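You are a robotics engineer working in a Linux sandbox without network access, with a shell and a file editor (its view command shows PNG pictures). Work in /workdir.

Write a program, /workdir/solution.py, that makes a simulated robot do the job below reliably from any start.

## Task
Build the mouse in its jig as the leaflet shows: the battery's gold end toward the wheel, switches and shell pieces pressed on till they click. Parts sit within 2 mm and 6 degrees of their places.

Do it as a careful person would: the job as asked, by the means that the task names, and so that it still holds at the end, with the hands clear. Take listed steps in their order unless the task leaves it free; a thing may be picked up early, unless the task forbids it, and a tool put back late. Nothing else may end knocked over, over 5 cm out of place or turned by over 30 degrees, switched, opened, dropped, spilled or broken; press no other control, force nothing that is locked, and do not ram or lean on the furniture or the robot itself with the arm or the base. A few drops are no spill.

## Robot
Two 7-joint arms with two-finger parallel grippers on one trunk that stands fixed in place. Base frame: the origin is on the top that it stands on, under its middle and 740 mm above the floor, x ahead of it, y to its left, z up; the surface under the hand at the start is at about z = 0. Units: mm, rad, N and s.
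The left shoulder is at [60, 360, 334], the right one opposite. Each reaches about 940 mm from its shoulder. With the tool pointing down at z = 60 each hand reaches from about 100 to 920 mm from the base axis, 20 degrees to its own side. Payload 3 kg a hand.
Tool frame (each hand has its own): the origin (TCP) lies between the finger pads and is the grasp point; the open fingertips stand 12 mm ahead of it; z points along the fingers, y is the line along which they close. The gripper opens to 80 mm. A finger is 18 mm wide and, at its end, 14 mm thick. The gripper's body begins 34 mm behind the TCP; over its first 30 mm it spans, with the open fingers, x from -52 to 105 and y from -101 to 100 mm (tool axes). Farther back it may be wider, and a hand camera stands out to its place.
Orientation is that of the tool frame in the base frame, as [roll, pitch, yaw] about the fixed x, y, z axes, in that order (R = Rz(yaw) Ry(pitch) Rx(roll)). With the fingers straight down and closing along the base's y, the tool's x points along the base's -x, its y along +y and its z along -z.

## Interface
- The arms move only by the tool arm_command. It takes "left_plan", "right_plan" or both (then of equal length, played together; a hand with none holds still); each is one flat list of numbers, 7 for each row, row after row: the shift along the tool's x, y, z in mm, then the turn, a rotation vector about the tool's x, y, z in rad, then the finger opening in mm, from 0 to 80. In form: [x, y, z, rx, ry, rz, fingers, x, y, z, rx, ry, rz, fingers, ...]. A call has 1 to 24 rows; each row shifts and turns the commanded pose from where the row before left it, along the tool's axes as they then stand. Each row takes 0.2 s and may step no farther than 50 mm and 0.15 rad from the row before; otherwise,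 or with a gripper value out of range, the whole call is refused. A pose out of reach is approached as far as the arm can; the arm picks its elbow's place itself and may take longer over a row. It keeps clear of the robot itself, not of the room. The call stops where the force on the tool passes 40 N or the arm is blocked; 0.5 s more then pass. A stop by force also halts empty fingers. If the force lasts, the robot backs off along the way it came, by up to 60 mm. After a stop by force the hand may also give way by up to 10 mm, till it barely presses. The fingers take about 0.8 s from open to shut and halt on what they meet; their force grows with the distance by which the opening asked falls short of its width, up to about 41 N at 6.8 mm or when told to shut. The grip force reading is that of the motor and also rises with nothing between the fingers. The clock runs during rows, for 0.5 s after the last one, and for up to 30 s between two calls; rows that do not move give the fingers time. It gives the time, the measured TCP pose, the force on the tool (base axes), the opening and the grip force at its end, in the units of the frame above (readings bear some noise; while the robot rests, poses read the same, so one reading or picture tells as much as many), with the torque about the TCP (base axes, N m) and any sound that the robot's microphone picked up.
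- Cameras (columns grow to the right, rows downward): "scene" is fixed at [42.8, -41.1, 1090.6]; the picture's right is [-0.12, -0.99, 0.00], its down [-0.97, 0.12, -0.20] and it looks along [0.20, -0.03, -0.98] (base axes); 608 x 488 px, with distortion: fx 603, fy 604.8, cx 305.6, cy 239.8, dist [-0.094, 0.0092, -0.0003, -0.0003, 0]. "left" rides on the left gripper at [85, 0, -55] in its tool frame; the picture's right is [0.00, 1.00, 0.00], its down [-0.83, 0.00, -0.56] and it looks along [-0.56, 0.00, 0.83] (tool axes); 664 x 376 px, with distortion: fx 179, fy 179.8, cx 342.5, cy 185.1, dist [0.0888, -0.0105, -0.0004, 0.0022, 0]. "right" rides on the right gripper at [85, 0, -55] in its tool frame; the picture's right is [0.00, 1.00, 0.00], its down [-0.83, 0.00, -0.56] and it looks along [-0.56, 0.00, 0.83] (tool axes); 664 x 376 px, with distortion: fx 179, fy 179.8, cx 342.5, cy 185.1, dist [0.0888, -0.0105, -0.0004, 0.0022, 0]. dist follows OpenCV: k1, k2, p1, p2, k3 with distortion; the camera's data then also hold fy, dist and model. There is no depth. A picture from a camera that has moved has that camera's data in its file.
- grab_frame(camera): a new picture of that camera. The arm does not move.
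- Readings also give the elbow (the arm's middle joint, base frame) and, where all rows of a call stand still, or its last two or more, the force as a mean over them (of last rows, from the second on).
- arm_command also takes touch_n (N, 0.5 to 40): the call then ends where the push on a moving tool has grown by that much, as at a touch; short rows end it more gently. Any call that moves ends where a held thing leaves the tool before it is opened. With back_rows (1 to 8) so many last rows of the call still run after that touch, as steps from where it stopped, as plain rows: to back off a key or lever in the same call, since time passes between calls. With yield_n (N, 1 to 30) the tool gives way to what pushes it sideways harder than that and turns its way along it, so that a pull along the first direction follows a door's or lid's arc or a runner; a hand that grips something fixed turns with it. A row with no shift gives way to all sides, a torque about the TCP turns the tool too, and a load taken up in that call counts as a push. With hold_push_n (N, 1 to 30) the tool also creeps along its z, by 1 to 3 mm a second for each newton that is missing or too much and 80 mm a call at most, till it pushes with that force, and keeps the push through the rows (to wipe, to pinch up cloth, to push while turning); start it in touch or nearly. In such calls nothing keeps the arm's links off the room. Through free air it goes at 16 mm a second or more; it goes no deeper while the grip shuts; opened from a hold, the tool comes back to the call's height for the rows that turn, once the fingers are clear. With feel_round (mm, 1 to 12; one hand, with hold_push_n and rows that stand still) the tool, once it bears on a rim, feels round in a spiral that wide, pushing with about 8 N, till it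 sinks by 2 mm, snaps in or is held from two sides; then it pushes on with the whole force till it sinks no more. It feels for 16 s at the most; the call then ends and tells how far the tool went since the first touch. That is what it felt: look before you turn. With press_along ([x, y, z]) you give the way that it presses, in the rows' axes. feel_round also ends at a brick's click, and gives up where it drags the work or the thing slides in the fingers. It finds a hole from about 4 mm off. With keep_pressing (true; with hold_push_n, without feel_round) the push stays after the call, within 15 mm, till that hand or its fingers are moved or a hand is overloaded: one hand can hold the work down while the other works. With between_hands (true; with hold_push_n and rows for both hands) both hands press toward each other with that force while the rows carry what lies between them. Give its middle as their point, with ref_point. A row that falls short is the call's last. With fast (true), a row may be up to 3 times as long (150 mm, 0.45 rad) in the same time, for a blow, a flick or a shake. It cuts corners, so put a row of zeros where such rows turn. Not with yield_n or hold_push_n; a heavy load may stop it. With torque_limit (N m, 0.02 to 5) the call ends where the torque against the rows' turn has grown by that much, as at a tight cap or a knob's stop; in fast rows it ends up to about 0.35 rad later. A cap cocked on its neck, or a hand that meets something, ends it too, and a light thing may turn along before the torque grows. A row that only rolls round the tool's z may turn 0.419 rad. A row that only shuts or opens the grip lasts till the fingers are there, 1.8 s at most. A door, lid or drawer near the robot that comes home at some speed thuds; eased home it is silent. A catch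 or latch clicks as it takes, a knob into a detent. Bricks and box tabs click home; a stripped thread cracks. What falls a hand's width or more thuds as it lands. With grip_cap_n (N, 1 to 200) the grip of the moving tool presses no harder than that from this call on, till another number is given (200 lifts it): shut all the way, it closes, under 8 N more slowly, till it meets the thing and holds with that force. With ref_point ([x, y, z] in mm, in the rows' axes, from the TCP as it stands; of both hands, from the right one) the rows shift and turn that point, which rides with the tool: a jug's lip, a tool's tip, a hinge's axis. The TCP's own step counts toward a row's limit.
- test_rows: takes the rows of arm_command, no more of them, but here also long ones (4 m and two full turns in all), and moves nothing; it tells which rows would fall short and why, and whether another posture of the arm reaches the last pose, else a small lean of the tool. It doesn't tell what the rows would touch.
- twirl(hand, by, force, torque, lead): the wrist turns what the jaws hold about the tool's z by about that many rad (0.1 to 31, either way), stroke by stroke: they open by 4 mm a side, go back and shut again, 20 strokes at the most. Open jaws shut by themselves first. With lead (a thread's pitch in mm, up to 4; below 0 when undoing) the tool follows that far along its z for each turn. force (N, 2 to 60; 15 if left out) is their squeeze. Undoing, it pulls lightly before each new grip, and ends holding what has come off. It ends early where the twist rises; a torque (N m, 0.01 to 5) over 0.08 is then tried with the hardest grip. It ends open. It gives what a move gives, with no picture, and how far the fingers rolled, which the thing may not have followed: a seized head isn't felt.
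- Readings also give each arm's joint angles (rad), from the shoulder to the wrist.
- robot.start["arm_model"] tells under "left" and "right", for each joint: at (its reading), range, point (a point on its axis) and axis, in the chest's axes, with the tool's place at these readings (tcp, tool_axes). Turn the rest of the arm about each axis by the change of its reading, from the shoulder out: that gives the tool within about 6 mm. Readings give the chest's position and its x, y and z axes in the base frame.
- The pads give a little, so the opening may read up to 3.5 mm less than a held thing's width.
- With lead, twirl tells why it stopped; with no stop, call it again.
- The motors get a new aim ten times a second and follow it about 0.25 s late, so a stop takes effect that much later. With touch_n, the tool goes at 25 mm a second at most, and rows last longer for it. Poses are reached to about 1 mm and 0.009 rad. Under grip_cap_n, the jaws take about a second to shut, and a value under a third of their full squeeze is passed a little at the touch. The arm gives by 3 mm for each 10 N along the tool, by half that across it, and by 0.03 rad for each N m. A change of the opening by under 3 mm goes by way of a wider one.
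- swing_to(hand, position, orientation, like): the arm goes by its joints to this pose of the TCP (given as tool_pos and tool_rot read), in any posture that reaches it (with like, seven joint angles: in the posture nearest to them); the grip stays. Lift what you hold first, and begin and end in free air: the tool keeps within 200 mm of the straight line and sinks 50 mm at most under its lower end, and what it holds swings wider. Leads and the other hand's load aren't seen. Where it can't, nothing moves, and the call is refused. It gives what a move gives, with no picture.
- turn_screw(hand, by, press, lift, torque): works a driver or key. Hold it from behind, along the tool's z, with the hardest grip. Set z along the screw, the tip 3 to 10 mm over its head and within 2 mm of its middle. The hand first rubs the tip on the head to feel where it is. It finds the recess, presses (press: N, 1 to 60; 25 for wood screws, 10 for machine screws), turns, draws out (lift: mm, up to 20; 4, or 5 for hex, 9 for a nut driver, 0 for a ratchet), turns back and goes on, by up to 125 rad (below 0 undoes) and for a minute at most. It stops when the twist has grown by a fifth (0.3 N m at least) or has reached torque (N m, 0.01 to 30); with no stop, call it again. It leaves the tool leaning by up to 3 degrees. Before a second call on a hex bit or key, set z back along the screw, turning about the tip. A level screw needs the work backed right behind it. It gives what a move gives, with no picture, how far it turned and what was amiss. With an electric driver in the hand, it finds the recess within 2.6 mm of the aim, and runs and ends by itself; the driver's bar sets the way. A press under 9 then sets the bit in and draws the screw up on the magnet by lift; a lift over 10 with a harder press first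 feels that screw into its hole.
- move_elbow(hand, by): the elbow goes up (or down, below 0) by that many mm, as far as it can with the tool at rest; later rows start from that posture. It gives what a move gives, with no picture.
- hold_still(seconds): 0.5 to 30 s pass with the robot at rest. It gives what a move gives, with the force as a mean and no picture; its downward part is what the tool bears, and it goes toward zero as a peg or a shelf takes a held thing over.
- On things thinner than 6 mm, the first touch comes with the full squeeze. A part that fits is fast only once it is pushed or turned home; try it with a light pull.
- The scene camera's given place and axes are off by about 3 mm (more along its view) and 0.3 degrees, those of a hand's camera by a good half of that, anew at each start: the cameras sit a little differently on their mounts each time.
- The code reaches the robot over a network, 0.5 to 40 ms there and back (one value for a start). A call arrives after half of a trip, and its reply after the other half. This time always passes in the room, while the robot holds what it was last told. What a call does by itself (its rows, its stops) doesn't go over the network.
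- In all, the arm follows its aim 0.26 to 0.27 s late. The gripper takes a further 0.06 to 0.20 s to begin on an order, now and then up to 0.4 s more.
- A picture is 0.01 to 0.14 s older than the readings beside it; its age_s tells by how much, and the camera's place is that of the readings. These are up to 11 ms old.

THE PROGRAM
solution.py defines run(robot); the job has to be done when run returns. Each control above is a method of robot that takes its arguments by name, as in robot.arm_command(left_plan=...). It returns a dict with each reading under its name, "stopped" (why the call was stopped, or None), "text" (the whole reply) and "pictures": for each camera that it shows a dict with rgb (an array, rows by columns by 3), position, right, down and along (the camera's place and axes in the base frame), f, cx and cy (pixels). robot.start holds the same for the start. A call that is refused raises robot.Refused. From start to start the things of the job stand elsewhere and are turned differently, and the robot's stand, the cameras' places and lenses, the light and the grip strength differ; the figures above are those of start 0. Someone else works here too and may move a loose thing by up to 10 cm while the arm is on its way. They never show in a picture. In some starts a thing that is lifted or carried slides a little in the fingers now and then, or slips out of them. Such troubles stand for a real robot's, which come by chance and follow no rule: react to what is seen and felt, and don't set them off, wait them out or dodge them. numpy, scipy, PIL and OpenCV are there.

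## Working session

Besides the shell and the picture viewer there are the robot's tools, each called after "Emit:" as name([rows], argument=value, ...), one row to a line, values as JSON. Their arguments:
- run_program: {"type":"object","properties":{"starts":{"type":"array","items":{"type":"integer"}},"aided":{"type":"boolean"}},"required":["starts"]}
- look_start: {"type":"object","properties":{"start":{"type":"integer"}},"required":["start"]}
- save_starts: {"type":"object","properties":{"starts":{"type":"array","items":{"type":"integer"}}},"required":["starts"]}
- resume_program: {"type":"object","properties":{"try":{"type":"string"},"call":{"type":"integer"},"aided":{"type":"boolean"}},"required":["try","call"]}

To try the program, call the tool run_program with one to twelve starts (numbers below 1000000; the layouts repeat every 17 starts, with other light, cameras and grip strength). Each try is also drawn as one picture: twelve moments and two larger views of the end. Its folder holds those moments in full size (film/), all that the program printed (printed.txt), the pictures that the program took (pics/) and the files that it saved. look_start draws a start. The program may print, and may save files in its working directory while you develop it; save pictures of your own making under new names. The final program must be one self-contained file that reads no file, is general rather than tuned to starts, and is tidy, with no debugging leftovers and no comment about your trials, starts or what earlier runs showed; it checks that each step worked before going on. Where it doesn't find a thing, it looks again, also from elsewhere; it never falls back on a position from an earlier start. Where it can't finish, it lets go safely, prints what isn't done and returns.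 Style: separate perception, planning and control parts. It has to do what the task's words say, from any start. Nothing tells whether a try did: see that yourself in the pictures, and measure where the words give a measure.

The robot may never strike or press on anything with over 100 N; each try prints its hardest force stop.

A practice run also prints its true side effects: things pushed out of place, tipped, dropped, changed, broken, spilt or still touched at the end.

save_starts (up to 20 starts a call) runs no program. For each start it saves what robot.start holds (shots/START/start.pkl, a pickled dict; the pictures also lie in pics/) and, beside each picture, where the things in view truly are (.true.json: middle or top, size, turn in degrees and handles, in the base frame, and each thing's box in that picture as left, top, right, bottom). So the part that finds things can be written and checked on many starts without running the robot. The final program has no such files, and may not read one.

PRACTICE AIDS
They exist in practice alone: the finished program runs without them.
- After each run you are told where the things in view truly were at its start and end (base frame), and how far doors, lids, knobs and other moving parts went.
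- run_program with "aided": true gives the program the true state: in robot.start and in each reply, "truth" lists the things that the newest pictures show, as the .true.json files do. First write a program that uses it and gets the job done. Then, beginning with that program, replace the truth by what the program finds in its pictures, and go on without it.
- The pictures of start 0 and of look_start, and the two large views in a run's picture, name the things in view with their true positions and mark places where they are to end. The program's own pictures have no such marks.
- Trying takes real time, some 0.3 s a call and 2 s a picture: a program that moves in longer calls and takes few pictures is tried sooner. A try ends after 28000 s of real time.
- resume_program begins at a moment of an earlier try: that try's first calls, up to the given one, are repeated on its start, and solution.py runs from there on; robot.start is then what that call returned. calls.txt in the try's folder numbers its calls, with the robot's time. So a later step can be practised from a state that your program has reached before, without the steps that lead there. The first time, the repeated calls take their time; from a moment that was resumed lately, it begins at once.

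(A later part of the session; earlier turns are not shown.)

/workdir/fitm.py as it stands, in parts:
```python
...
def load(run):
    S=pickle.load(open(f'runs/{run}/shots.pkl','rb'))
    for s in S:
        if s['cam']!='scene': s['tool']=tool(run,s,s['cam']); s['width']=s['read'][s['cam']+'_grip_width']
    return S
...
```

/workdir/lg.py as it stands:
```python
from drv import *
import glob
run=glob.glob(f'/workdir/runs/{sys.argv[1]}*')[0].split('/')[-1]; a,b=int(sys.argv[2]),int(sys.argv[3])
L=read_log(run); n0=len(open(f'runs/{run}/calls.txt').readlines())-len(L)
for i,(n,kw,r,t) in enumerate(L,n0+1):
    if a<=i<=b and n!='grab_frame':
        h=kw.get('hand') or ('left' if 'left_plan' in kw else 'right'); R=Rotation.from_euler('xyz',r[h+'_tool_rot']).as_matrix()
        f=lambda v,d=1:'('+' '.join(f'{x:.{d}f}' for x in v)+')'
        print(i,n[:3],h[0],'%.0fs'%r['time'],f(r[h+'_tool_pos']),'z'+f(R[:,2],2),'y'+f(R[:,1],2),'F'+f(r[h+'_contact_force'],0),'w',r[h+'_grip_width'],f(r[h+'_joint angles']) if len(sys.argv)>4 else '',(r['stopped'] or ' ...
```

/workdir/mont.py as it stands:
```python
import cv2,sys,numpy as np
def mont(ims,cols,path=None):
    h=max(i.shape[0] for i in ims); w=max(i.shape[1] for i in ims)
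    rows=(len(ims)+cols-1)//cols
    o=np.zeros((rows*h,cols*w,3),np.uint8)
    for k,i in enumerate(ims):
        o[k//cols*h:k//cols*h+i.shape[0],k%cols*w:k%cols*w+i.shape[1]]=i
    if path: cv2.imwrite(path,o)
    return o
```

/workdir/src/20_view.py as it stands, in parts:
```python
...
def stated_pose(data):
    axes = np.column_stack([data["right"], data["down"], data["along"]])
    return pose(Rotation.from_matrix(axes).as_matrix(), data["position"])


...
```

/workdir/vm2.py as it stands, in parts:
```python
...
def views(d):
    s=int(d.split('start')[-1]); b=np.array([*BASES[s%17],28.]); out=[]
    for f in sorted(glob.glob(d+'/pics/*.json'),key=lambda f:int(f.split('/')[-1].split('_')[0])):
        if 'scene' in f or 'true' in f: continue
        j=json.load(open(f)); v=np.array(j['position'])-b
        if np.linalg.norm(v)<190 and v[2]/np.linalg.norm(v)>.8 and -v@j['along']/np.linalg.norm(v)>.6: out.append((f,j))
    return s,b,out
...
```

Emit:
run_program(starts=[5111,7203,9312,12407,15570,20416,31450,42504,53556,64607,75658,86710])

```text
start 5111: the program ran to its end; ended at 1202 s after 724 calls; force stops 0; side effects: none; picture: runs/052_start5111/film.png
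truly, at the start (base frame, mm): sensor lens middle [122.0, -46.0, 8.0], turned -137.0 degrees; mouse circuit board middle [242.0, 272.0, 21.0], turned -165.0 degrees; steel weight middle [416.0, 18.0, 19.0], turned 75.0 degrees; scroll wheel middle [255.0, 50.0, 26.0], turned -90.0 degrees; mouse battery middle [162.0, 192.0, 19.0], turned -59.0 degrees; nose strip middle [366.0, 21.0, 16.0], turned 171.0 degrees; orange speed key middle [406.0, -91.0, 16.0], turned -145.0 degrees; left mouse button middle [346.0, -201.0, 20.0], turned -49.0 degrees; right mouse button middle [335.0, -87.0, 20.0], turned -76.0 degrees; teal palm cover middle [333.0, 235.0, 28.0], turned -136.0 degrees; mouse leaflet middle [578.0, -57.0, 133.0], turned -90.0 degrees
truly, at the end (base frame, mm): mouse circuit board middle [276.0, -34.0, 30.0], turned -88.0 degrees; steel weight middle [227.0, -53.0, 22.0], turned 17.0 degrees; steel weight middle [226.0, -19.0, 22.0], turned 99.0 degrees; scroll wheel middle [283.0, -34.0, 37.0], turned -88.0 degrees; mouse battery middle [225.0, -36.0, 22.0], turned 92.0 degrees; nose strip middle [301.0, -33.0, 27.0], turned -88.0 degrees; orange speed key middle [263.0, -35.0, 37.0], turned -88.0 degrees; left mouse button middle [280.0, -17.0, 33.0], turned -88.0 degrees; right mouse button middle [281.0, -51.0, 33.0], turned -88.0 degrees; teal palm cover middle [224.0, -36.0, 33.0], turned -88.0 degrees
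The lens is in its place.
The circuit board is in its place.
The switch is in its place.
The switch is in its place.
The wheel is in its place.
The battery is in its place.
The weight is in its place.
The weight is in its place.
The speed key is in its place.
The nose strip is in its place.
The left button is in its place.
The right button is in its place.
The palm cover is in its place.
The mouse is built.

start 7203: the program ran to its end; ended at 2150 s after 1236 calls; force stops 0; side effects: none; picture: runs/052_start7203/film.png
truly, at the start (base frame, mm): sensor lens middle [385.0, -224.0, 20.0], turned -85.0 degrees; mouse circuit board middle [449.0, -22.0, 21.0], turned 170.0 degrees; steel weight middle [335.0, -122.0, 19.0], turned 129.0 degrees; steel weight middle [210.0, -266.0, 19.0], turned -4.0 degrees; scroll wheel middle [305.0, 50.0, 26.0], turned -90.0 degrees; mouse battery middle [374.0, -288.0, 19.0], turned -153.0 degrees; red microswitch middle [382.0, -10.0, 17.0], turned -93.0 degrees; red microswitch middle [372.0, 138.0, 17.0], turned -166.0 degrees; nose strip middle [146.0, -128.0, 4.0], turned 54.0 degrees; orange speed key middle [155.0, -24.0, 2.0], turned -156.0 degrees; left mouse button middle [486.0, 120.0, 20.0], turned -1.0 degrees; right mouse button middle [209.0, 71.0, 20.0], turned 44.0 degrees; teal palm cover middle [260.0, 232.0, 28.0], turned 101.0 degrees; mouse leaflet middle [625.0, -35.0, 133.0], turned -90.0 degrees; brown work board middle [350.0, -35.0, 15.0], turned -90.0 degrees
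truly, at the end (base frame, mm): scroll wheel middle [334.0, -37.0, 37.0], turned -90.0 degrees; orange speed key middle [314.0, -36.0, 37.0], turned -90.0 degrees; left mouse button middle [331.0, -19.0, 33.0], turned -89.0 degrees; right mouse button middle [331.0, -53.0, 33.0], turned -90.0 degrees; teal palm cover middle [275.0, -36.0, 33.0], turned -90.0 degrees
The lens is in its place.
The circuit board is in its place.
The switch is in its place.
The switch is in its place.
The wheel is in its place.
The battery is in its place.
The weight is in its place.
The weight is in its place.
Trying again, since it slipped out of the fingers.
The speed key is in its place.
Trying again, since it slipped out of the fingers.
The nose strip is in its place.
Trying again, since it slipped out of the fingers.
Trying again, since the fingers missed it.
Trying again, since the fingers missed it.
Trying again, since the fingers missed it.
Trying again, since it slipped out of the fingers.
Trying again, since it slid in the fingers.
Trying again, since it slipped out of the fingers.
The left button is in its place.
Trying again, since it slipped out of the fingers.
Trying again, since the fingers missed it.
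Trying again, since it slipped out of the fingers.
Trying again, since it slid in the fingers.
The right button is in its place.
Trying again, since it slid in the fingers.
The palm cover is in its place.
The mouse is built.

start 9312: the program ran to its end; ended at 1559 s after 930 calls; force stops 0; side effects: none; picture: runs/052_start9312/film.png
truly, at the start (base frame, mm): sensor lens middle [320.0, -256.0, 20.0], turned 101.0 degrees; mouse circuit board middle [113.0, 16.0, 9.0], turned -58.0 degrees; steel weight middle [395.0, -130.0, 19.0], turned 52.0 degrees; steel weight middle [226.0, -340.0, 19.0], turned 158.0 degrees; scroll wheel middle [255.0, 50.0, 26.0], turned -90.0 degrees; mouse battery middle [225.0, 78.0, 19.0], turned 167.0 degrees; red microswitch middle [133.0, -55.0, 5.0], turned 41.0 degrees; red microswitch middle [96.0, 181.0, 5.0], turned -143.0 degrees; nose strip middle [364.0, -106.0, 16.0], turned -88.0 degrees; orange speed key middle [204.0, -190.0, 16.0], turned -128.0 degrees; left mouse button middle [346.0, 220.0, 20.0], turned 121.0 degrees; right mouse button middle [118.0, -130.0, 21.0], turned -74.0 degrees; teal palm cover middle [363.0, -52.0, 28.0], turned 93.0 degrees; mouse leaflet middle [585.0, -22.0, 133.0], turned -90.0 degrees; brown work board middle [300.0, -35.0, 15.0], turned -90.0 degrees; grey mouse base middle [250.0, -35.0, 19.0], turned -90.0 degrees
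truly, at the end (base frame, mm): scroll wheel middle [284.0, -35.0, 37.0], turned -91.0 degrees; nose strip middle [302.0, -35.0, 27.0], turned -90.0 degrees; orange speed key middle [263.0, -35.0, 37.0], turned -90.0 degrees; left mouse button middle [281.0, -18.0, 33.0], turned -90.0 degrees; right mouse button middle [280.0, -52.0, 33.0], turned -90.0 degrees; teal palm cover middle [224.0, -35.0, 33.0], turned -90.0 degrees
The lens is in its place.
Trying again, since it slipped out of the fingers.
The circuit board is in its place.
The switch is in its place.
Trying again, since it slipped out of the fingers.
The switch is in its place.
The wheel is in its place.
The battery is in its place.
The weight is in its place.
Trying again, since it slipped out of the fingers.
The weight is in its place.
The speed key is in its place.
The nose strip is in its place.
Trying again, since it slipped out of the fingers.
The left button is in its place.
The right button is in its place.
The palm cover is in its place.
The mouse is built.

start 12407: the program ran to its end; ended at 1426 s after 873 calls; force stops 0; side effects: none; picture: runs/052_start12407/film.png
truly, at the start (base frame, mm): sensor lens middle [253.0, -324.0, 20.0], turned 23.0 degrees; mouse circuit board middle [375.0, 161.0, 21.0], turned 106.0 degrees; steel weight middle [108.0, -13.0, 7.0], turned 7.0 degrees; steel weight middle [307.0, -19.0, 19.0], turned 136.0 degrees; scroll wheel middle [255.0, 0.0, 26.0], turned -90.0 degrees; mouse battery middle [393.0, -183.0, 19.0], turned 20.0 degrees; red microswitch middle [214.0, -277.0, 17.0], turned 96.0 degrees; red microswitch middle [215.0, 219.0, 17.0], turned 168.0 degrees; nose strip middle [175.0, -211.0, 16.0], turned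 -46.0 degrees; orange speed key middle [343.0, -118.0, 16.0], turned -173.0 degrees; left mouse button middle [347.0, -66.0, 20.0], turned -167.0 degrees; right mouse button middle [384.0, 84.0, 20.0], turned 6.0 degrees; teal palm cover middle [161.0, 90.0, 27.0], turned 79.0 degrees; mouse leaflet middle [575.0, -85.0, 133.0], turned -90.0 degrees; brown work board middle [300.0, -85.0, 15.0], turned -90.0 degrees; grey mouse base middle [250.0, -85.0, 19.0], turned -90.0 degrees
truly, at the end (base frame, mm): scroll wheel middle [285.0, -84.0, 37.0], turned -90.0 degrees; nose strip middle [302.0, -84.0, 27.0], turned -91.0 degrees; orange speed key middle [264.0, -84.0, 37.0], turned -90.0 degrees; left mouse button middle [281.0, -68.0, 33.0], turned -90.0 degrees; right mouse button middle [281.0, -101.0, 33.0], turned -91.0 degrees; teal palm cover middle [225.0, -84.0, 33.0], turned -90.0 degrees
The lens is in its place.
The circuit board is in its place.
Trying again, since it is no longer where it was seen.
The switch is in its place.
The switch is in its place.
The wheel is in its place.
The battery is in its place.
The weight is in its place.
The weight is in its place.
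The speed key is in its place.
The nose strip is in its place.
The left button is in its place.
The right button is in its place.
The palm cover is in its place.
The mouse is built.

start 15570: the program ran to its end; ended at 1082 s after 510 calls; force stops 0; side effects: none; picture: runs/052_start15570/film.png
truly, at the start (base frame, mm): sensor lens middle [394.0, -76.0, 20.0], turned -155.0 degrees; mouse circuit board middle [408.0, -145.0, 21.0], turned -93.0 degrees; steel weight middle [340.0, -233.0, 19.0], turned 135.0 degrees; steel weight middle [141.0, 27.0, 19.0], turned -178.0 degrees; scroll wheel middle [255.0, 50.0, 26.0], turned -90.0 degrees; mouse battery middle [423.0, 12.0, 19.0], turned 80.0 degrees; red microswitch middle [409.0, 47.0, 17.0], turned -156.0 degrees; red microswitch middle [22.0, -81.0, 5.0], turned 61.0 degrees; nose strip middle [371.0, 37.0, 16.0], turned -29.0 degrees; orange speed key middle [156.0, -28.0, 16.0], turned -23.0 degrees; left mouse button middle [89.0, -94.0, 8.0], turned 100.0 degrees; right mouse button middle [265.0, -98.0, 20.0], turned -5.0 degrees; teal palm cover middle [361.0, 167.0, 28.0], turned 41.0 degrees; mouse leaflet middle [575.0, -35.0, 133.0], turned -90.0 degrees; brown work board middle [300.0, -35.0, 15.0], turned -90.0 degrees; grey mouse base middle [250.0, -35.0, 19.0], turned -90.0 degrees
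truly, at the end (base frame, mm): sensor lens middle [261.0, -35.0, 22.0], turned -90.0 degrees; mouse circuit board middle [275.0, -35.0, 30.0], turned -90.0 degrees; steel weight middle [340.0, -233.0, 19.0], turned 135.0 degrees; steel weight middle [141.0, 27.0, 19.0], turned -178.0 degrees; scroll wheel middle [255.0, 50.0, 26.0], turned -90.0 degrees; mouse battery middle [423.0, 12.0, 19.0], turned 80.0 degrees; red microswitch middle [287.0, -22.0, 27.0], turned -90.0 degrees; red microswitch middle [-31.0, -105.0, 5.0], turned 26.0 degrees; nose strip middle [371.0, 37.0, 16.0], turned -29.0 degrees; orange speed key middle [156.0, -28.0, 16.0], turned -23.0 degrees; left mouse button middle [89.0, -94.0, 8.0], turned 100.0 degrees; right mouse button middle [265.0, -98.0, 20.0], turned -5.0 degrees; teal palm cover middle [361.0, 167.0, 28.0], turned 41.0 degrees
The lens is in its place.
The circuit board is in its place.
Trying again, since the left arm stopped on its way: out of reach.
Trying again, since the left arm stopped on its way: out of reach.
The switch is in its place.
Trying again, since the left arm stopped on its way: out of reach.
Trying again, since the left arm stopped on its way: out of reach.
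Trying again, since the left arm stopped on its way: out of reach.
Trying again, since the right arm finds no free way.
Trying again, since the right arm stopped on its way: out of reach.
Trying again, since the right arm stopped on its way: out of reach.
Trying again, since the right arm stopped on its way: out of reach.
Trying again, since the right arm stopped on its way: out of reach.
Trying again, since the right arm stopped on its way: out of reach.
Trying again, since the right arm stopped on its way: out of reach.
Trying again, since the right arm stopped on its way: out of reach.
Trying again, since the right arm stopped on its way: out of reach.
Trying again, since the right arm stopped on its way: out of reach.
Stopping, since the right arm stopped on its way: out of reach.
Not done: the switch is not fitted; the wheel is not fitted; the battery is not fitted; the weight is not fitted; the weight is not fitted; the speed key is not fitted; the nose strip is not fitted; the left button is not fitted; the right button is not fitted; the palm cover is not fitted.

start 20416: the program ran to its end; ended at 1194 s after 729 calls; force stops 0; side effects: none; picture: runs/052_start20416/film.png
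truly, at the start (base frame, mm): sensor lens middle [304.0, -76.0, 20.0], turned 130.0 degrees; mouse circuit board middle [466.0, 204.0, 21.0], turned 115.0 degrees; steel weight middle [304.0, -147.0, 19.0], turned 17.0 degrees; steel weight middle [225.0, -214.0, 19.0], turned -153.0 degrees; scroll wheel middle [305.0, 100.0, 26.0], turned -90.0 degrees; mouse battery middle [168.0, 221.0, 7.0], turned -1.0 degrees; red microswitch middle [389.0, 169.0, 17.0], turned 146.0 degrees; red microswitch middle [330.0, 248.0, 17.0], turned -13.0 degrees; nose strip middle [282.0, 65.0, 16.0], turned -40.0 degrees; orange speed key middle [420.0, -212.0, 16.0], turned -109.0 degrees; left mouse button middle [372.0, 271.0, 20.0], turned -96.0 degrees; right mouse button middle [515.0, 85.0, 19.0], turned -175.0 degrees; teal palm cover middle [440.0, -1.0, 28.0], turned -10.0 degrees; mouse leaflet middle [625.0, 15.0, 133.0], turned -90.0 degrees; brown work board middle [350.0, 15.0, 15.0], turned -90.0 degrees; grey mouse base middle [300.0, 15.0, 19.0], turned -90.0 degrees
truly, at the end (base frame, mm): scroll wheel middle [335.0, 14.0, 37.0], turned -90.0 degrees; orange speed key middle [314.0, 15.0, 37.0], turned -91.0 degrees; left mouse button middle [331.0, 31.0, 33.0], turned -90.0 degrees; right mouse button middle [331.0, -2.0, 33.0], turned -91.0 degrees; teal palm cover middle [275.0, 15.0, 33.0], turned -90.0 degrees
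The lens is in its place.
The circuit board is in its place.
The switch is in its place.
The switch is in its place.
The wheel is in its place.
The battery is in its place.
The weight is in its place.
The weight is in its place.
The speed key is in its place.
The nose strip is in its place.
The left button is in its place.
The right button is in its place.
The palm cover is in its place.
The mouse is built.

start 31450: the program ran to its end; ended at 1428 s after 837 calls; force stops 0; side effects: none; picture: runs/052_start31450/film.png
truly, at the start (base frame, mm): sensor lens middle [142.0, 33.0, 20.0], turned 146.0 degrees; mouse circuit board middle [415.0, -176.0, 21.0], turned -88.0 degrees; steel weight middle [311.0, 14.0, 19.0], turned -19.0 degrees; steel weight middle [361.0, -124.0, 19.0], turned 52.0 degrees; scroll wheel middle [255.0, 0.0, 26.0], turned -90.0 degrees; mouse battery middle [387.0, -58.0, 19.0], turned 100.0 degrees; red microswitch middle [264.0, 168.0, 17.0], turned 40.0 degrees; red microswitch middle [300.0, -158.0, 17.0], turned -9.0 degrees; nose strip middle [265.0, -382.0, 16.0], turned 124.0 degrees; orange speed key middle [318.0, -324.0, 16.0], turned -18.0 degrees; left mouse button middle [341.0, 38.0, 23.0], turned 69.0 degrees; right mouse button middle [120.0, -235.0, 8.0], turned 24.0 degrees; teal palm cover middle [110.0, 141.0, 21.0], turned 94.0 degrees; mouse leaflet middle [574.0, -50.0, 133.0], turned -90.0 degrees
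truly, at the end (base frame, mm): steel weight middle [227.0, -67.0, 22.0], turned 42.0 degrees; steel weight middle [226.0, -101.0, 22.0], turned 169.0 degrees; scroll wheel middle [285.0, -85.0, 37.0], turned -91.0 degrees; mouse battery middle [226.0, -84.0, 22.0], turned -90.0 degrees; nose strip middle [302.0, -84.0, 27.0], turned -91.0 degrees; orange speed key middle [264.0, -84.0, 37.0], turned -91.0 degrees; left mouse button middle [281.0, -67.0, 33.0], turned -90.0 degrees; right mouse button middle [281.0, -101.0, 33.0], turned -91.0 degrees; teal palm cover middle [225.0, -84.0, 33.0], turned -90.0 degrees
The lens is in its place.
The circuit board is in its place.
The switch is in its place.
The switch is in its place.
The wheel is in its place.
The battery is in its place.
The weight is in its place.
The weight is in its place.
The speed key is in its place.
The nose strip is in its place.
The left button is in its place.
Trying again, since it slipped out of the fingers.
The right button is in its place.
The palm cover is in its place.
The mouse is built.

start 42504: the program ran to its end; ended at 1280 s after 777 calls; force stops 0; side effects: none; picture: runs/052_start42504/film.png
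truly, at the start (base frame, mm): sensor lens middle [232.0, 169.0, 20.0], turned 102.0 degrees; mouse circuit board middle [136.0, 118.0, 21.0], turned 49.0 degrees; steel weight middle [406.0, 7.0, 19.0], turned -107.0 degrees; mouse battery middle [348.0, -244.0, 19.0], turned -155.0 degrees; red microswitch middle [393.0, -88.0, 17.0], turned 71.0 degrees; nose strip middle [97.0, -111.0, 4.0], turned 28.0 degrees; orange speed key middle [437.0, -79.0, 16.0], turned -179.0 degrees; left mouse button middle [370.0, 121.0, 20.0], turned -16.0 degrees; right mouse button middle [132.0, -5.0, 11.0], turned 11.0 degrees; teal palm cover middle [378.0, -165.0, 28.0], turned -60.0 degrees; mouse leaflet middle [581.0, -117.0, 133.0], turned -89.0 degrees; brown work board middle [300.0, -85.0, 15.0], turned -90.0 degrees; grey mouse base middle [250.0, -85.0, 19.0], turned -90.0 degrees
truly, at the end (base frame, mm): mouse circuit board middle [276.0, -86.0, 30.0], turned -90.0 degrees; scroll wheel middle [284.0, -86.0, 37.0], turned -90.0 degrees; red microswitch middle [287.0, -98.0, 27.0], turned 90.0 degrees; nose strip middle [302.0, -86.0, 27.0], turned -91.0 degrees; orange speed key middle [263.0, -85.0, 37.0], turned -90.0 degrees; left mouse button middle [281.0, -69.0, 33.0], turned -90.0 degrees; right mouse button middle [281.0, -102.0, 33.0], turned -91.0 degrees; teal palm cover middle [225.0, -85.0, 33.0], turned -91.0 degrees
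The lens is in its place.
The circuit board is in its place.
The switch is in its place.
The switch is in its place.
The wheel is in its place.
The battery is in its place.
The weight is in its place.
The weight is in its place.
The speed key is in its place.
The nose strip is in its place.
The left button is in its place.
The right button is in its place.
The palm cover is in its place.
The mouse is built.

start 53556: the program ran to its end; ended at 1185 s after 723 calls; force stops 0; side effects: none; picture: runs/052_start53556/film.png
truly, at the start (base frame, mm): sensor lens middle [180.0, -44.0, 8.0], turned 83.0 degrees; mouse circuit board middle [193.0, -96.0, 21.0], turned -60.0 degrees; steel weight middle [463.0, -159.0, 19.0], turned -78.0 degrees; scroll wheel middle [305.0, 50.0, 26.0], turned -90.0 degrees; mouse battery middle [462.0, -205.0, 19.0], turned -7.0 degrees; nose strip middle [182.0, -279.0, 4.0], turned 176.0 degrees; orange speed key middle [146.0, -169.0, 2.0], turned -163.0 degrees; left mouse button middle [380.0, -184.0, 20.0], turned 93.0 degrees; right mouse button middle [209.0, -258.0, 20.0], turned 77.0 degrees; teal palm cover middle [233.0, 259.0, 28.0], turned -162.0 degrees; mouse leaflet middle [625.0, -35.0, 133.0], turned -90.0 degrees; brown work board middle [350.0, -35.0, 15.0], turned -90.0 degrees
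truly, at the end (base frame, mm): mouse circuit board middle [327.0, -35.0, 30.0], turned -90.0 degrees; steel weight middle [277.0, -17.0, 22.0], turned -168.0 degrees; steel weight middle [277.0, -51.0, 22.0], turned -139.0 degrees; scroll wheel middle [335.0, -35.0, 37.0], turned -90.0 degrees; mouse battery middle [277.0, -34.0, 22.0], turned -91.0 degrees; nose strip middle [352.0, -35.0, 27.0], turned -92.0 degrees; orange speed key middle [314.0, -35.0, 37.0], turned -90.0 degrees; left mouse button middle [331.0, -18.0, 33.0], turned -90.0 degrees; right mouse button middle [331.0, -52.0, 33.0], turned -91.0 degrees; teal palm cover middle [275.0, -34.0, 33.0], turned -91.0 degrees
The lens is in its place.
The circuit board is in its place.
The switch is in its place.
The switch is in its place.
The wheel is in its place.
The battery is in its place.
The weight is in its place.
The weight is in its place.
The speed key is in its place.
The nose strip is in its place.
The left button is in its place.
The right button is in its place.
The palm cover is in its place.
The mouse is built.

start 64607: the program ran to its end; ended at 1300 s after 823 calls; force stops 0; side effects: none; picture: runs/052_start64607/film.png
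truly, at the start (base frame, mm): sensor lens middle [399.0, -112.0, 20.0], turned 22.0 degrees; mouse circuit board middle [147.0, 111.0, 9.0], turned 57.0 degrees; steel weight middle [404.0, -276.0, 19.0], turned -179.0 degrees; steel weight middle [438.0, -191.0, 19.0], turned -94.0 degrees; scroll wheel middle [305.0, 50.0, 26.0], turned -90.0 degrees; mouse battery middle [145.0, -188.0, 7.0], turned 170.0 degrees; nose strip middle [388.0, -172.0, 16.0], turned -63.0 degrees; left mouse button middle [464.0, 53.0, 20.0], turned -59.0 degrees; right mouse button middle [431.0, -73.0, 20.0], turned 3.0 degrees; teal palm cover middle [229.0, 163.0, 29.0], turned 10.0 degrees; mouse leaflet middle [625.0, -35.0, 133.0], turned -90.0 degrees; brown work board middle [350.0, -35.0, 15.0], turned -90.0 degrees
truly, at the end (base frame, mm): scroll wheel middle [333.0, -35.0, 37.0], turned -90.0 degrees; orange speed key middle [312.0, -36.0, 37.0], turned -91.0 degrees; left mouse button middle [330.0, -19.0, 33.0], turned -90.0 degrees; right mouse button middle [330.0, -53.0, 33.0], turned -91.0 degrees; teal palm cover middle [274.0, -35.0, 33.0], turned -91.0 degrees
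The lens is in its place.
The circuit board is in its place.
The switch is in its place.
The switch is in its place.
The wheel is in its place.
The battery is in its place.
The weight is in its place.
The weight is in its place.
The speed key is in its place.
The nose strip is in its place.
The left button is in its place.
The right button is in its place.
The palm cover is in its place.
The mouse is built.

start 75658: the program ran to its end; ended at 1424 s after 885 calls; force stops 0; side effects: none; picture: runs/052_start75658/film.png
truly, at the start (base frame, mm): sensor lens middle [408.0, -113.0, 20.0], turned -175.0 degrees; mouse circuit board middle [477.0, 111.0, 21.0], turned -28.0 degrees; steel weight middle [424.0, -217.0, 19.0], turned -85.0 degrees; steel weight middle [245.0, -168.0, 19.0], turned 66.0 degrees; scroll wheel middle [305.0, 50.0, 26.0], turned -90.0 degrees; mouse battery middle [161.0, -170.0, 7.0], turned -33.0 degrees; red microswitch middle [377.0, 88.0, 17.0], turned 124.0 degrees; red microswitch middle [426.0, 196.0, 17.0], turned -150.0 degrees; nose strip middle [377.0, -299.0, 16.0], turned -132.0 degrees; orange speed key middle [237.0, -310.0, 16.0], turned -8.0 degrees; left mouse button middle [420.0, -237.0, 21.0], turned 36.0 degrees; right mouse button middle [326.0, -108.0, 20.0], turned -142.0 degrees; teal palm cover middle [184.0, -10.0, 22.0], turned -153.0 degrees; mouse leaflet middle [635.0, -31.0, 133.0], turned -90.0 degrees; brown work board middle [350.0, -35.0, 15.0], turned -90.0 degrees; grey mouse base middle [300.0, -35.0, 19.0], turned -90.0 degrees
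truly, at the end (base frame, mm): mouse circuit board middle [327.0, -35.0, 30.0], turned -88.0 degrees; scroll wheel middle [334.0, -35.0, 37.0], turned -88.0 degrees; red microswitch middle [338.0, -48.0, 27.0], turned -88.0 degrees; nose strip middle [352.0, -35.0, 27.0], turned -88.0 degrees; orange speed key middle [314.0, -36.0, 37.0], turned -89.0 degrees; left mouse button middle [331.0, -19.0, 33.0], turned -89.0 degrees; right mouse button middle [332.0, -52.0, 33.0], turned -90.0 degrees; teal palm cover middle [275.0, -36.0, 33.0], turned -89.0 degrees
The lens is in its place.
The circuit board is in its place.
Trying again, since it slipped out of the fingers.
Trying again, since it is no longer where it was seen.
The switch is in its place.
The switch is in its place.
The wheel is in its place.
Trying again, since it slid in the fingers.
The battery is in its place.
The weight is in its place.
The weight is in its place.
Trying again, since it slipped out of the fingers.
The speed key is in its place.
The nose strip is in its place.
The left button is in its place.
Trying again, since it slipped out of the fingers.
The right button is in its place.
The palm cover is in its place.
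The mouse is built.

start 86710: the program ran to its end; ended at 1142 s after 712 calls; force stops 0; side effects: none; picture: runs/052_start86710/film.png
truly, at the start (base frame, mm): sensor lens middle [305.0, 186.0, 20.0], turned -20.0 degrees; mouse circuit board middle [363.0, 220.0, 21.0], turned -105.0 degrees; steel weight middle [255.0, -208.0, 19.0], turned -88.0 degrees; steel weight middle [125.0, 1.0, 7.0], turned -61.0 degrees; scroll wheel middle [255.0, 50.0, 26.0], turned -90.0 degrees; mouse battery middle [404.0, -127.0, 19.0], turned 101.0 degrees; red microswitch middle [146.0, 183.0, 17.0], turned -112.0 degrees; red microswitch middle [398.0, 87.0, 17.0], turned -4.0 degrees; nose strip middle [305.0, -324.0, 16.0], turned -23.0 degrees; orange speed key middle [345.0, -62.0, 16.0], turned -131.0 degrees; left mouse button middle [265.0, 263.0, 20.0], turned -131.0 degrees; right mouse button middle [359.0, -200.0, 20.0], turned 59.0 degrees; teal palm cover middle [410.0, -25.0, 28.0], turned -147.0 degrees; mouse leaflet middle [577.0, -55.0, 133.0], turned -89.0 degrees; brown work board middle [300.0, -35.0, 15.0], turned -90.0 degrees
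truly, at the end (base frame, mm): mouse circuit board middle [276.0, -36.0, 30.0], turned -89.0 degrees; scroll wheel middle [284.0, -35.0, 37.0], turned -89.0 degrees; red microswitch middle [287.0, -48.0, 27.0], turned -89.0 degrees; nose strip middle [302.0, -35.0, 27.0], turned -90.0 degrees; orange speed key middle [263.0, -36.0, 37.0], turned -90.0 degrees; left mouse button middle [281.0, -19.0, 33.0], turned -89.0 degrees; right mouse button middle [281.0, -52.0, 33.0], turned -90.0 degrees; teal palm cover middle [225.0, -36.0, 33.0], turned -90.0 degrees
The lens is in its place.
The circuit board is in its place.
The switch is in its place.
The switch is in its place.
The wheel is in its place.
The battery is in its place.
The weight is in its place.
The weight is in its place.
The speed key is in its place.
The nose strip is in its place.
The left button is in its place.
The right button is in its place.
The palm cover is in its place.
The mouse is built.
```

View /workdir/runs/052_start15570/film.png

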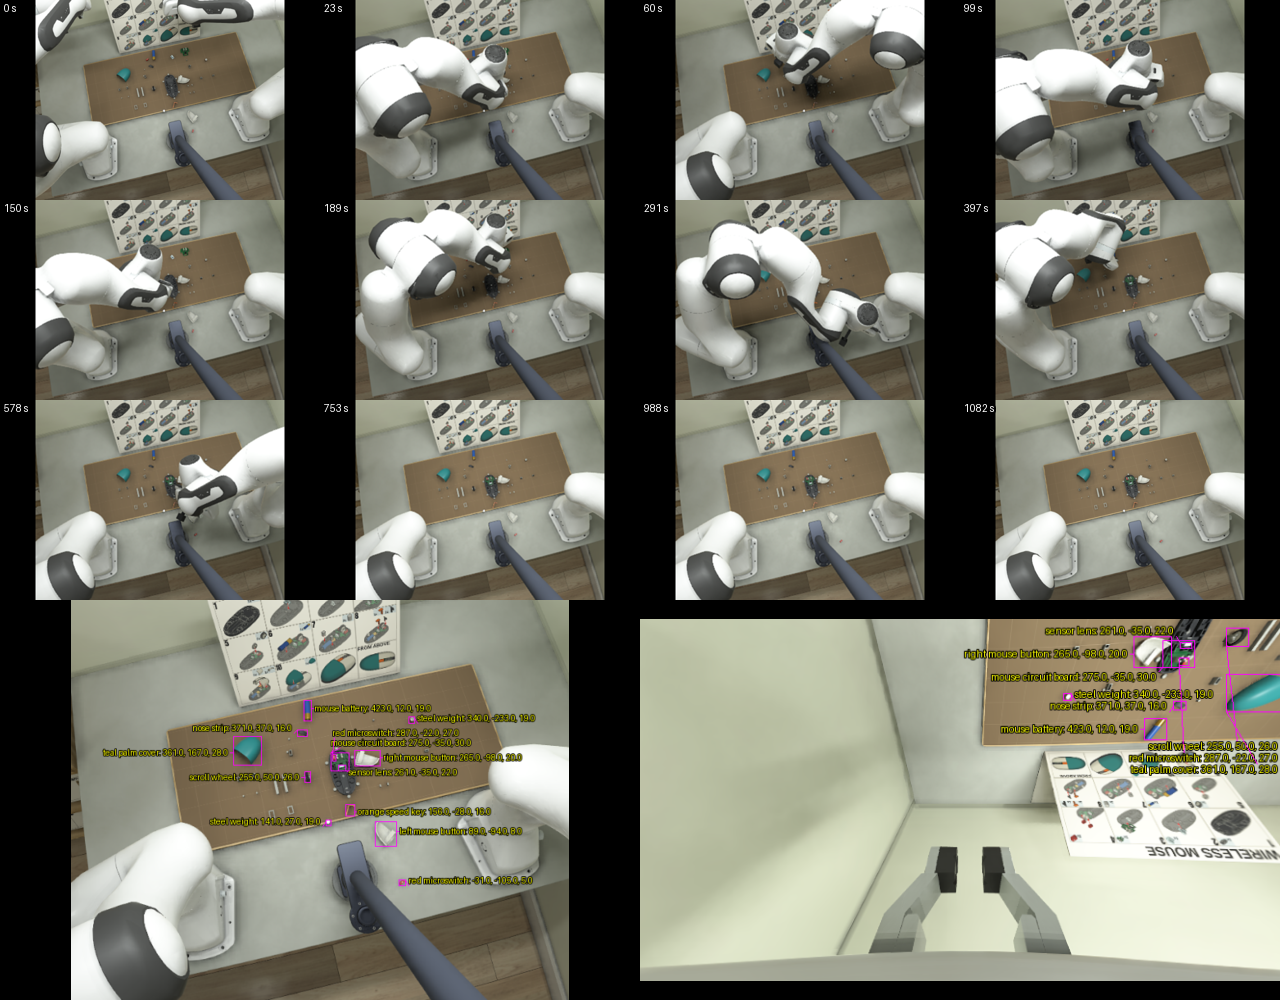

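```bash
cd /workdir; python - <<'E'
import glob,json,numpy as np,cv2
from mont import mont
d='runs/052_start15570'
calls=[int(l.split()[0]) for l in open(d+'/calls.txt') if 'grab_frame' in l]
files=sorted((f for f in glob.glob(d+'/pics/*.json') if '/000_' not in f),key=lambda f:int(f.split('/')[-1].split('_')[0]))
T=[]
for c,f in zip(calls,files):
    j=json.load(open(f)); p=np.array(j['position'])
    if p[0]<170 and c>30:
        u,v=np.meshgrid(np.arange(-50,50,.6),np.arange(-60,60,.6)); P=np.stack([-5-v,-93-u,0*u+4],-1)
        R=np.array([j['right'],j['down'],j['along']]); q=(P-p)@R.T
        if q[...,2].mean()<20 or np.linalg.norm(p-(0,-90,0))>260: continue
        K=np.array([[j['f'],0,j['cx']],[0,j['fy'],j['cy']],[0,0,1]])
        px=cv2.projectPoints(q.reshape(-1,3),np.zeros(3),np.zeros(3),K,np.array(j['dist']))[0].reshape(*u.shape,2).astype(np.float32)
        im=cv2.remap(cv2.imread(f[:-4]+'png'),px[...,0],px[...,1],cv2.INTER_LINEAR); cv2.putText(im,f'{c} {f.split("_")[-1][0]}',(2,14),0,.5,(0,255,255)); T.append(im)
        print(c,f.split('/')[-1],p)
mont(T,9,'v/a.jpg')
E
grep -B12 -A6 "!! 171" runs/051_start202/out.txt | cut -c1-170; python lg.py 051_start202 168 172 j | cut -c1-900
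```

```text
67 079_left.json [ 77.5 -79.6 151.2]
70 083_left.json [ 129.8 -151.8   93. ]
79 094_left.json [148.6 -18.3 121.8]
97 116_left.json [ 34.2 -81.5 142.9]
112 133_left.json [156.7  32.9 155.8]
174 204_left.json [-29.5 -91.2 142.5]
177 208_left.json [ 86.8 -78.2  98.2]
180 211_left.json [ 16.4 -88.8 142.6]
183 214_left.json [136.2 -52.7 127.6]
237 277_right.json [164.  -83.6 175.8]
249 290_right.json [ 59.8 -85.3 165.5]
259 301_right.json [ 84.   16.8 176.4]
274 317_right.json [  43.9 -201.1  172.1]
277 320_right.json [ 53.8  45.2 180.1]
280 323_right.json [ 48.9 -36.6 210.6]
285 328_right.json [ 28.  -55.9 184.9]
288 331_right.json [ 137.8 -166.7  103.8]
304 350_right.json [ 79.  -74.6 169.6]
306 353_right.json [ 70.  -31.  165.6]
311 359_left.json [-31.  -95.6 138.4]
325 376_right.json [ -73.4 -118.   141.6]
328 379_right.json [ 43.7 -62.  176.5]
331 383_right.json [ 62.6 -67.4 177.7]
334 386_right.json [147.8 -27.2  99.4]
349 404_right.json [ 78.  -73.2 169.2]
351 406_right.json [ 70.7 -31.  166.2]
354 409_right.json [ 107.  -170.2  133.8]
375 433_right.json [-60.2 -89.  187.9]
381 439_right.json [-167.3 -168.3  124.5]
  again 0.75 0.04 cost 0.9
  grasp left [0.31 0.42 0.15] [-0.2  0.  -0.2] width 13.8 of 14.3 [ 0.1  0.  -0.6] 0
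  held 1 [-0.47 -0.06 -0.12] [-0.6  0.3 -0.2] 204 1.12 13.8
  held 1 [-0.44 -0.03 -0.13] [-0.5 -1.  -0.2] 176 0.95 13.8
  hover 151 left [-0.   34.29 20.15] [ 127.3 -127.3    0. ]
  held 1 [-0.07 -0.03 -0.2 ] [-0.6  0.2 -0.2] 217 1.17 13.8
   poke [-0.39  0.51 -0.52] 0 0 13.8
  base 162 [-1.29 -0.04 -0.01] [-0.  -0.  -0.1] 1.63 placed [0.1  0.39 0.07] [-0.1  0.2  0.1] 1.2 true [-0.1 -0.1 -0.5] yaw -90.0 tilt 0
The circuit board is in its place.
162 switch  [350s cpu 57s 414M]
  REFUSED 167 swing_to right [ -12.33 -106.52   35.08]
  REFUSED 168 swing_to right [ -19.39 -100.98   20.64]
!! 171 the right arm stopped on its way: out of reach 
Trying again, since the right arm stopped on its way: out of reach.
172 switch  [451s cpu 79s 414M]
  board 175 [-0.21 -0.3  -0.  ] [-0.   0.   0.2] 1.64
   plunger 5.93
  review 181 [-0.14  0.04  0.11] [-0.  -0.   0.8] 1.02
   plunger 1.91
168 arm r 306s (-12.6 -106.2 34.7) z(-0.42 0.33 -0.85) y(0.73 0.67 -0.10) F(-0 0 0) w 80.0 (-0.0 0.9 0.9 2.8 -2.7 0.3 -2.1)  
169 arm r 308s (-19.0 -100.9 20.8) z(-0.42 0.33 -0.85) y(0.73 0.67 -0.10) F(1 0 0) w 80.0 (0.0 1.0 0.8 2.8 -2.7 0.3 -2.1)  
170 arm r 310s (12.6 -132.8 21.1) z(-0.42 0.33 -0.85) y(0.73 0.67 -0.10) F(0 -0 -0) w 80.0 (-0.1 0.9 0.8 2.9 -2.8 0.2 -2.1)  
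171 arm r 311s (24.0 -142.6 48.0) z(-0.41 0.33 -0.85) y(0.73 0.67 -0.10) F(0 -0 0) w 80.0 (-0.2 0.8 0.9 2.9 -2.7 0.1 -2.2)  
172 arm r 312s (24.3 -142.5 48.0) z(-0.42 0.33 -0.85) y(0.73 0.67 -0.10) F(0 -1 1) w 80.0 (-0.2 0.8 0.9 2.9 -2.7 0.1 -2.2)  
```

View /workdir/v/a.jpg

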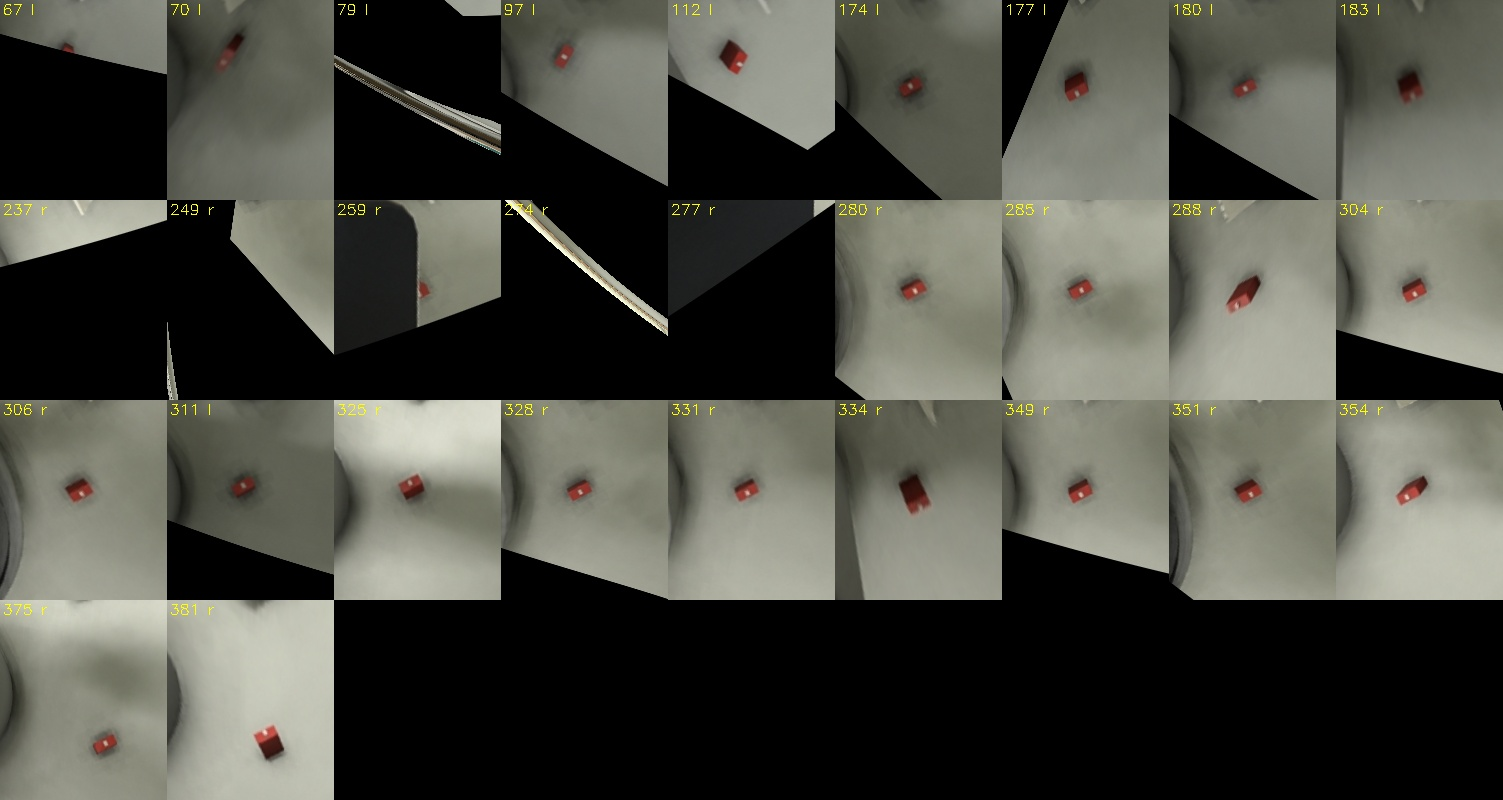

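```bash
cd /workdir && sed -n '158,200p' runs/052_start15570/calls.txt | awk '{printf "%s:%s:%s  ",$1,$2,substr($4,1,5)}'; echo; echo; sed -n '334,400p' runs/052_start15570/calls.txt | awk '{printf "%s:%s:%s  ",$1,$2,substr($4,1,5)}'; echo; for d in runs/0[345]*; do s=${d##*start}; if [ $((s%17)) = 15 ] && [ -f $d/out.txt ]; then echo == $d; awk '/ switch  \[/{f=1} / wheel  \[/{f=0} f' $d/out.txt | grep -E "switch  \[|REFUSED|!!|grasp|laid|again " | cut -c1-120 | head -14; fi; done
```

```text
158:239.4:arm_c  159:241.3:arm_c  160:242.6:swing  161:242.7:grab_  162:244.7:swing  163:248.7:swing  164:248.7:grab_  165:272.4:swing  166:273.7:arm_c  167:275.0:arm_c  168:275.8:swing  169:276.6:swing  170:278.8:arm_c  171:280.9:arm_c  172:285.6:swing  173:291.5:arm_c  174:291.5:grab_  175:294.0:swing  176:296.5:arm_c  177:296.5:grab_  178:298.8:swing  179:301.0:swing  180:301.0:grab_  181:303.9:swing  182:305.6:swing  183:305.6:grab_  184:330.9:swing  185:334.5:arm_c  186:337.3:arm_c  187:338.4:arm_c  188:339.7:arm_c  189:346.1:arm_c  190:348.9:swing  191:348.9:grab_  192:375.5:swing  193:376.8:swing  194:379.2:arm_c  195:380.9:arm_c  196:382.1:arm_c  197:382.8:arm_c  198:384.6:arm_c  199:388.8:swing  200:391.5:swing  

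334:664.8:grab_  335:691.4:swing  336:695.8:swing  337:698.6:swing  338:700.1:swing  339:702.5:arm_c  340:704.3:arm_c  341:705.4:arm_c  342:706.2:arm_c  343:707.9:arm_c  344:711.0:swing  345:713.7:swing  346:716.2:swing  347:716.2:grab_  348:718.9:swing  349:718.9:grab_  350:721.4:swing  351:721.4:grab_  352:724.8:swing  353:727.0:swing  354:727.0:grab_  355:752.6:swing  356:756.3:swing  357:759.8:arm_c  358:762.3:arm_c  359:763.4:arm_c  360:768.1:swing  361:770.4:swing  362:772.9:swing  363:772.9:grab_  364:802.0:swing  365:804.0:swing  366:806.4:arm_c  367:807.7:arm_c  368:808.6:swing  369:809.5:swing  370:812.4:arm_c  371:814.8:arm_c  372:816.5:arm_c  373:818.8:swing  374:823.1:swing  375:823.1:grab_  376:825.1:arm_c  377:826.9:arm_c  378:829.4:swing  379:831.2:swing  380:833.3:swing  381:833.3:grab_  382:836.3:arm_c  383:838.2:arm_c  384:841.6:swing  385:844.7:swing  386:848.0:swing  387:850.4:swing  388:852.4:swing  389:852.4:grab_  390:856.7:swing  391:860.0:swing  392:861.9:swing  393:864.2:swing  394:865.1:arm_c  395:866.1:arm_c  396:870.0:swing  397:871.8:swing  398:875.0:swing  399:876.9:swing  400:876.9:grab_  
== runs/031_start49
== runs/032_start66
== runs/033_start66
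171 switch  [637s cpu 139s]
  again 0.78 0.12 cost 3.4
  grasp left [-0.21  0.11 -0.03] [-0.2 -0.  -0. ] width 5.2 of 6.4 [-0.1 -0.3 -0.7] 0
  laid 183 [380. -55.  16.] [-0.26 -0.11 -1.95] [-0.  -0.1  0.1] [-0.01  0.03  1.  ]
  again 0.74 0.21 cost 2.6
  grasp left [-0.42 -0.26 -0.09] [-0.1 -0.1 -0.1] width 12.0 of 12.7 [-0.5 -0.8  0.7] 0
212 switch  [696s cpu 150s]
  again 0.8 0.17 cost 2.7
  grasp left [ 0.21 -0.13  0.2 ] [-0.2  0.  -0. ] width 11.7 of 12.7 [ 0.6 -0.5 -0.3] 0
== runs/035_start100
160 switch  [246s cpu 54s]
  again 0.86 0.35 cost 15.1
  grasp left [0.13 0.07 0.47] [0.2 0.1 0. ] width 4.9 of 5.9 [-0.4 -1.  -0.8] 0
  laid 187 [380. -56.  17.] [-0.4  -0.28 -0.78] [-0.1 -0.1  0. ] [0. 0. 1.]
  again 0.89 0.24 cost 3.2
  grasp left [ 0.53  0.08 -0.16] [0.  0.2 0.3] width 12.1 of 12.7 [-0.3  0.2  0.4] 0
216 switch  [337s cpu 83s]
  again 0.96 0.5 cost 3.3
  grasp left [-0.22 -0.13  0.19] [ 0.1 -0.1 -0.2] width 11.8 of 12.7 [-0.9 -0.5  0.3] 0
== runs/038_start83
156 switch  [1253s cpu 174s]
  REFUSED 164 swing_to left [  -2.39 -144.79   83.65]
  !! the left arm stopped on its way: out of reach [[ 1.31  0.41  0.4   2.26 -0.52  0.68  1.23]]
  again 0.86 0.07 cost 5.1
  grasp right [-0.09 -0.4  -0.18] [-0.3  0.   0.1] width 5.1 of 6.1 [ 1.   0.4 -0.6] 0
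  REFUSED 184 swing_to right [389.24 -53.81 110.  ]
  laid 188 [379. -45.  17.] [-0.64  0.11 -0.82] [ 0.1  0.  -0.2] [-0.03 -0.02  1.  ]
  again 0.87 0.07 cost 3.4
  grasp right [-0.52  0.1   0.09] [-0.1 -0.2  0.1] width 11.6 of 12.7 [-0.4 -0.7 -0.3] 0
217 switch  [1381s cpu 207s]
  again 0.78 0.07 cost 3.7
  grasp right [0.19 0.04 0.43] [-0.  -0.1  0. ] width 11.7 of 12.7 [ 0.9  0.  -0.2] 0
== runs/042_start134
182 switch  [366s cpu 55s 360M]
  REFUSED 182 swing_to left [144.26 -95.   110.  ]
!! 184 the left arm stopped on its way: out of reach 
185 switch  [426s cpu 75s 393M]
  REFUSED 197 swing_to left [  19.44 -129.85   76.15]
  !! the left arm stopped on its way: out of reach [[1.44 0.36 0.18 2.36 0.09 0.53 0.8 ]]
  !! the right arm finds no free way [[ 1.73  0.04  0.55  2.74 -0.77  0.88  1.33]]
  !! the right arm finds no free way [[ 1.76 -0.09  0.56  2.86 -0.05  0.79 -2.94]]
  again 0.65 8.76 cost 4.2
!! 215 it is no longer where it was seen 
215 switch  [547s cpu 114s 393M]
  !! the right arm finds no free way [[ 1.41 -0.01 -0.02  2.88  1.51  0.53 -2.14]]
!! 235 the right arm stopped on its way: out of reach 
236 switch  [611s cpu 134s 409M]
== runs/044_start151
182 switch  [520s cpu 114s 395M]
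  REFUSED 185 swing_to left [ 80.45 -89.75  41.03]
  REFUSED 190 swing_to left [  18.99 -129.84   76.17]
  again 0.81 0.14 cost 3.3
  grasp right [-0.13  0.29 -0.07] [-0.1 -0.2 -0.1] width 11.7 of 12.7 [0.  1.5 0.4] 0
218 switch  [613s cpu 138s 401M]
  again 0.75 0.28 cost 0.5
  grasp left [-0.2  -0.14 -0.14] [ 0.1  0.1 -0.2] width 58.7 of 59.5 [0.7 0.1 0.3] 0
  laid 241 [380. -45.  20.] [-0.34 -0.34 -0.77] [ 0.1 -0.1 -0.1] [ 0.95 -0.14 -0.3 ]
  again 0.82 0.06 cost 2.9
  grasp left [-0.07  0.08  0.04] [ 0.1 -0.1 -0. ] width 5.4 of 6.2 [ 0.7  0.3 -0.3] 0
!! 259 it slipped out of the fingers 
259 switch  [764s cpu 192s 401M]
  again 0.77 0.14 cost 23.4
== runs/046_start168
== runs/047_start185
167 switch  [302s cpu 52s 382M]
  !! the left arm finds no free way [[ 1.56  0.37  0.12  2.25 -0.45  0.74  1.51]]
  again 0.84 0.14 cost 2.2
!! 192 the left arm stopped on its way: out of reach 
193 switch  [413s cpu 88s 397M]
  !! the left arm finds no free way [[0.97 0.17 0.   2.64 0.97 0.41 1.12]]
  again 0.85 0.25 cost 2.5
!! 201 the left arm stopped on its way: out of reach 
202 switch  [449s cpu 104s 407M]
  !! the left arm finds no free way [[ 0.93  0.08  0.02  2.71 -0.97  0.35 -2.64]]
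  again 0.79 0.08 cost 2.9
  grasp left [-0.53 -0.29 -0.08] [ 0.1 -0.  -0.1] width 5.8 of 6.3 [ 0.2 -0.3  0.4] 1.1
  laid 221 [379. -45.  16.] [-0.66  0.41 -2.14] [ 0.1 -0.  -0. ] [ 0.1  -0.02  0.99]
  again 0.82 0.16 cost 3.3
== runs/051_start202
162 switch  [350s cpu 57s 414M]
  REFUSED 167 swing_to right [ -12.33 -106.52   35.08]
  REFUSED 168 swing_to right [ -19.39 -100.98   20.64]
!! 171 the right arm stopped on its way: out of reach 
172 switch  [451s cpu 79s 414M]
  again 0.8 0.09 cost 3.3
  grasp right [ 0.2   0.32 -0.54] [0.2 0.1 0. ] width 11.8 of 12.7 [ 0.  -0.6  1.1] 0
204 switch  [507s cpu 86s 414M]
  again 0.87 0.14 cost 25.1
  grasp left [0.55 0.27 0.03] [ 0.  -0.2  0.1] width 4.9 of 5.9 [0.1 0.  0. ] 0
  laid 239 [380. -46.  16.] [ 0.24 -0.51 -1.64] [ 0.1 -0.1 -0.1] [ 0. -0.  1.]
  again 0.88 0.46 cost 3.2
  grasp left [0.15 0.2  0.11] [ 0.1 -0.2 -0. ] width 11.7 of 12.7 [ 0.  -0.1 -0.2] 0
```

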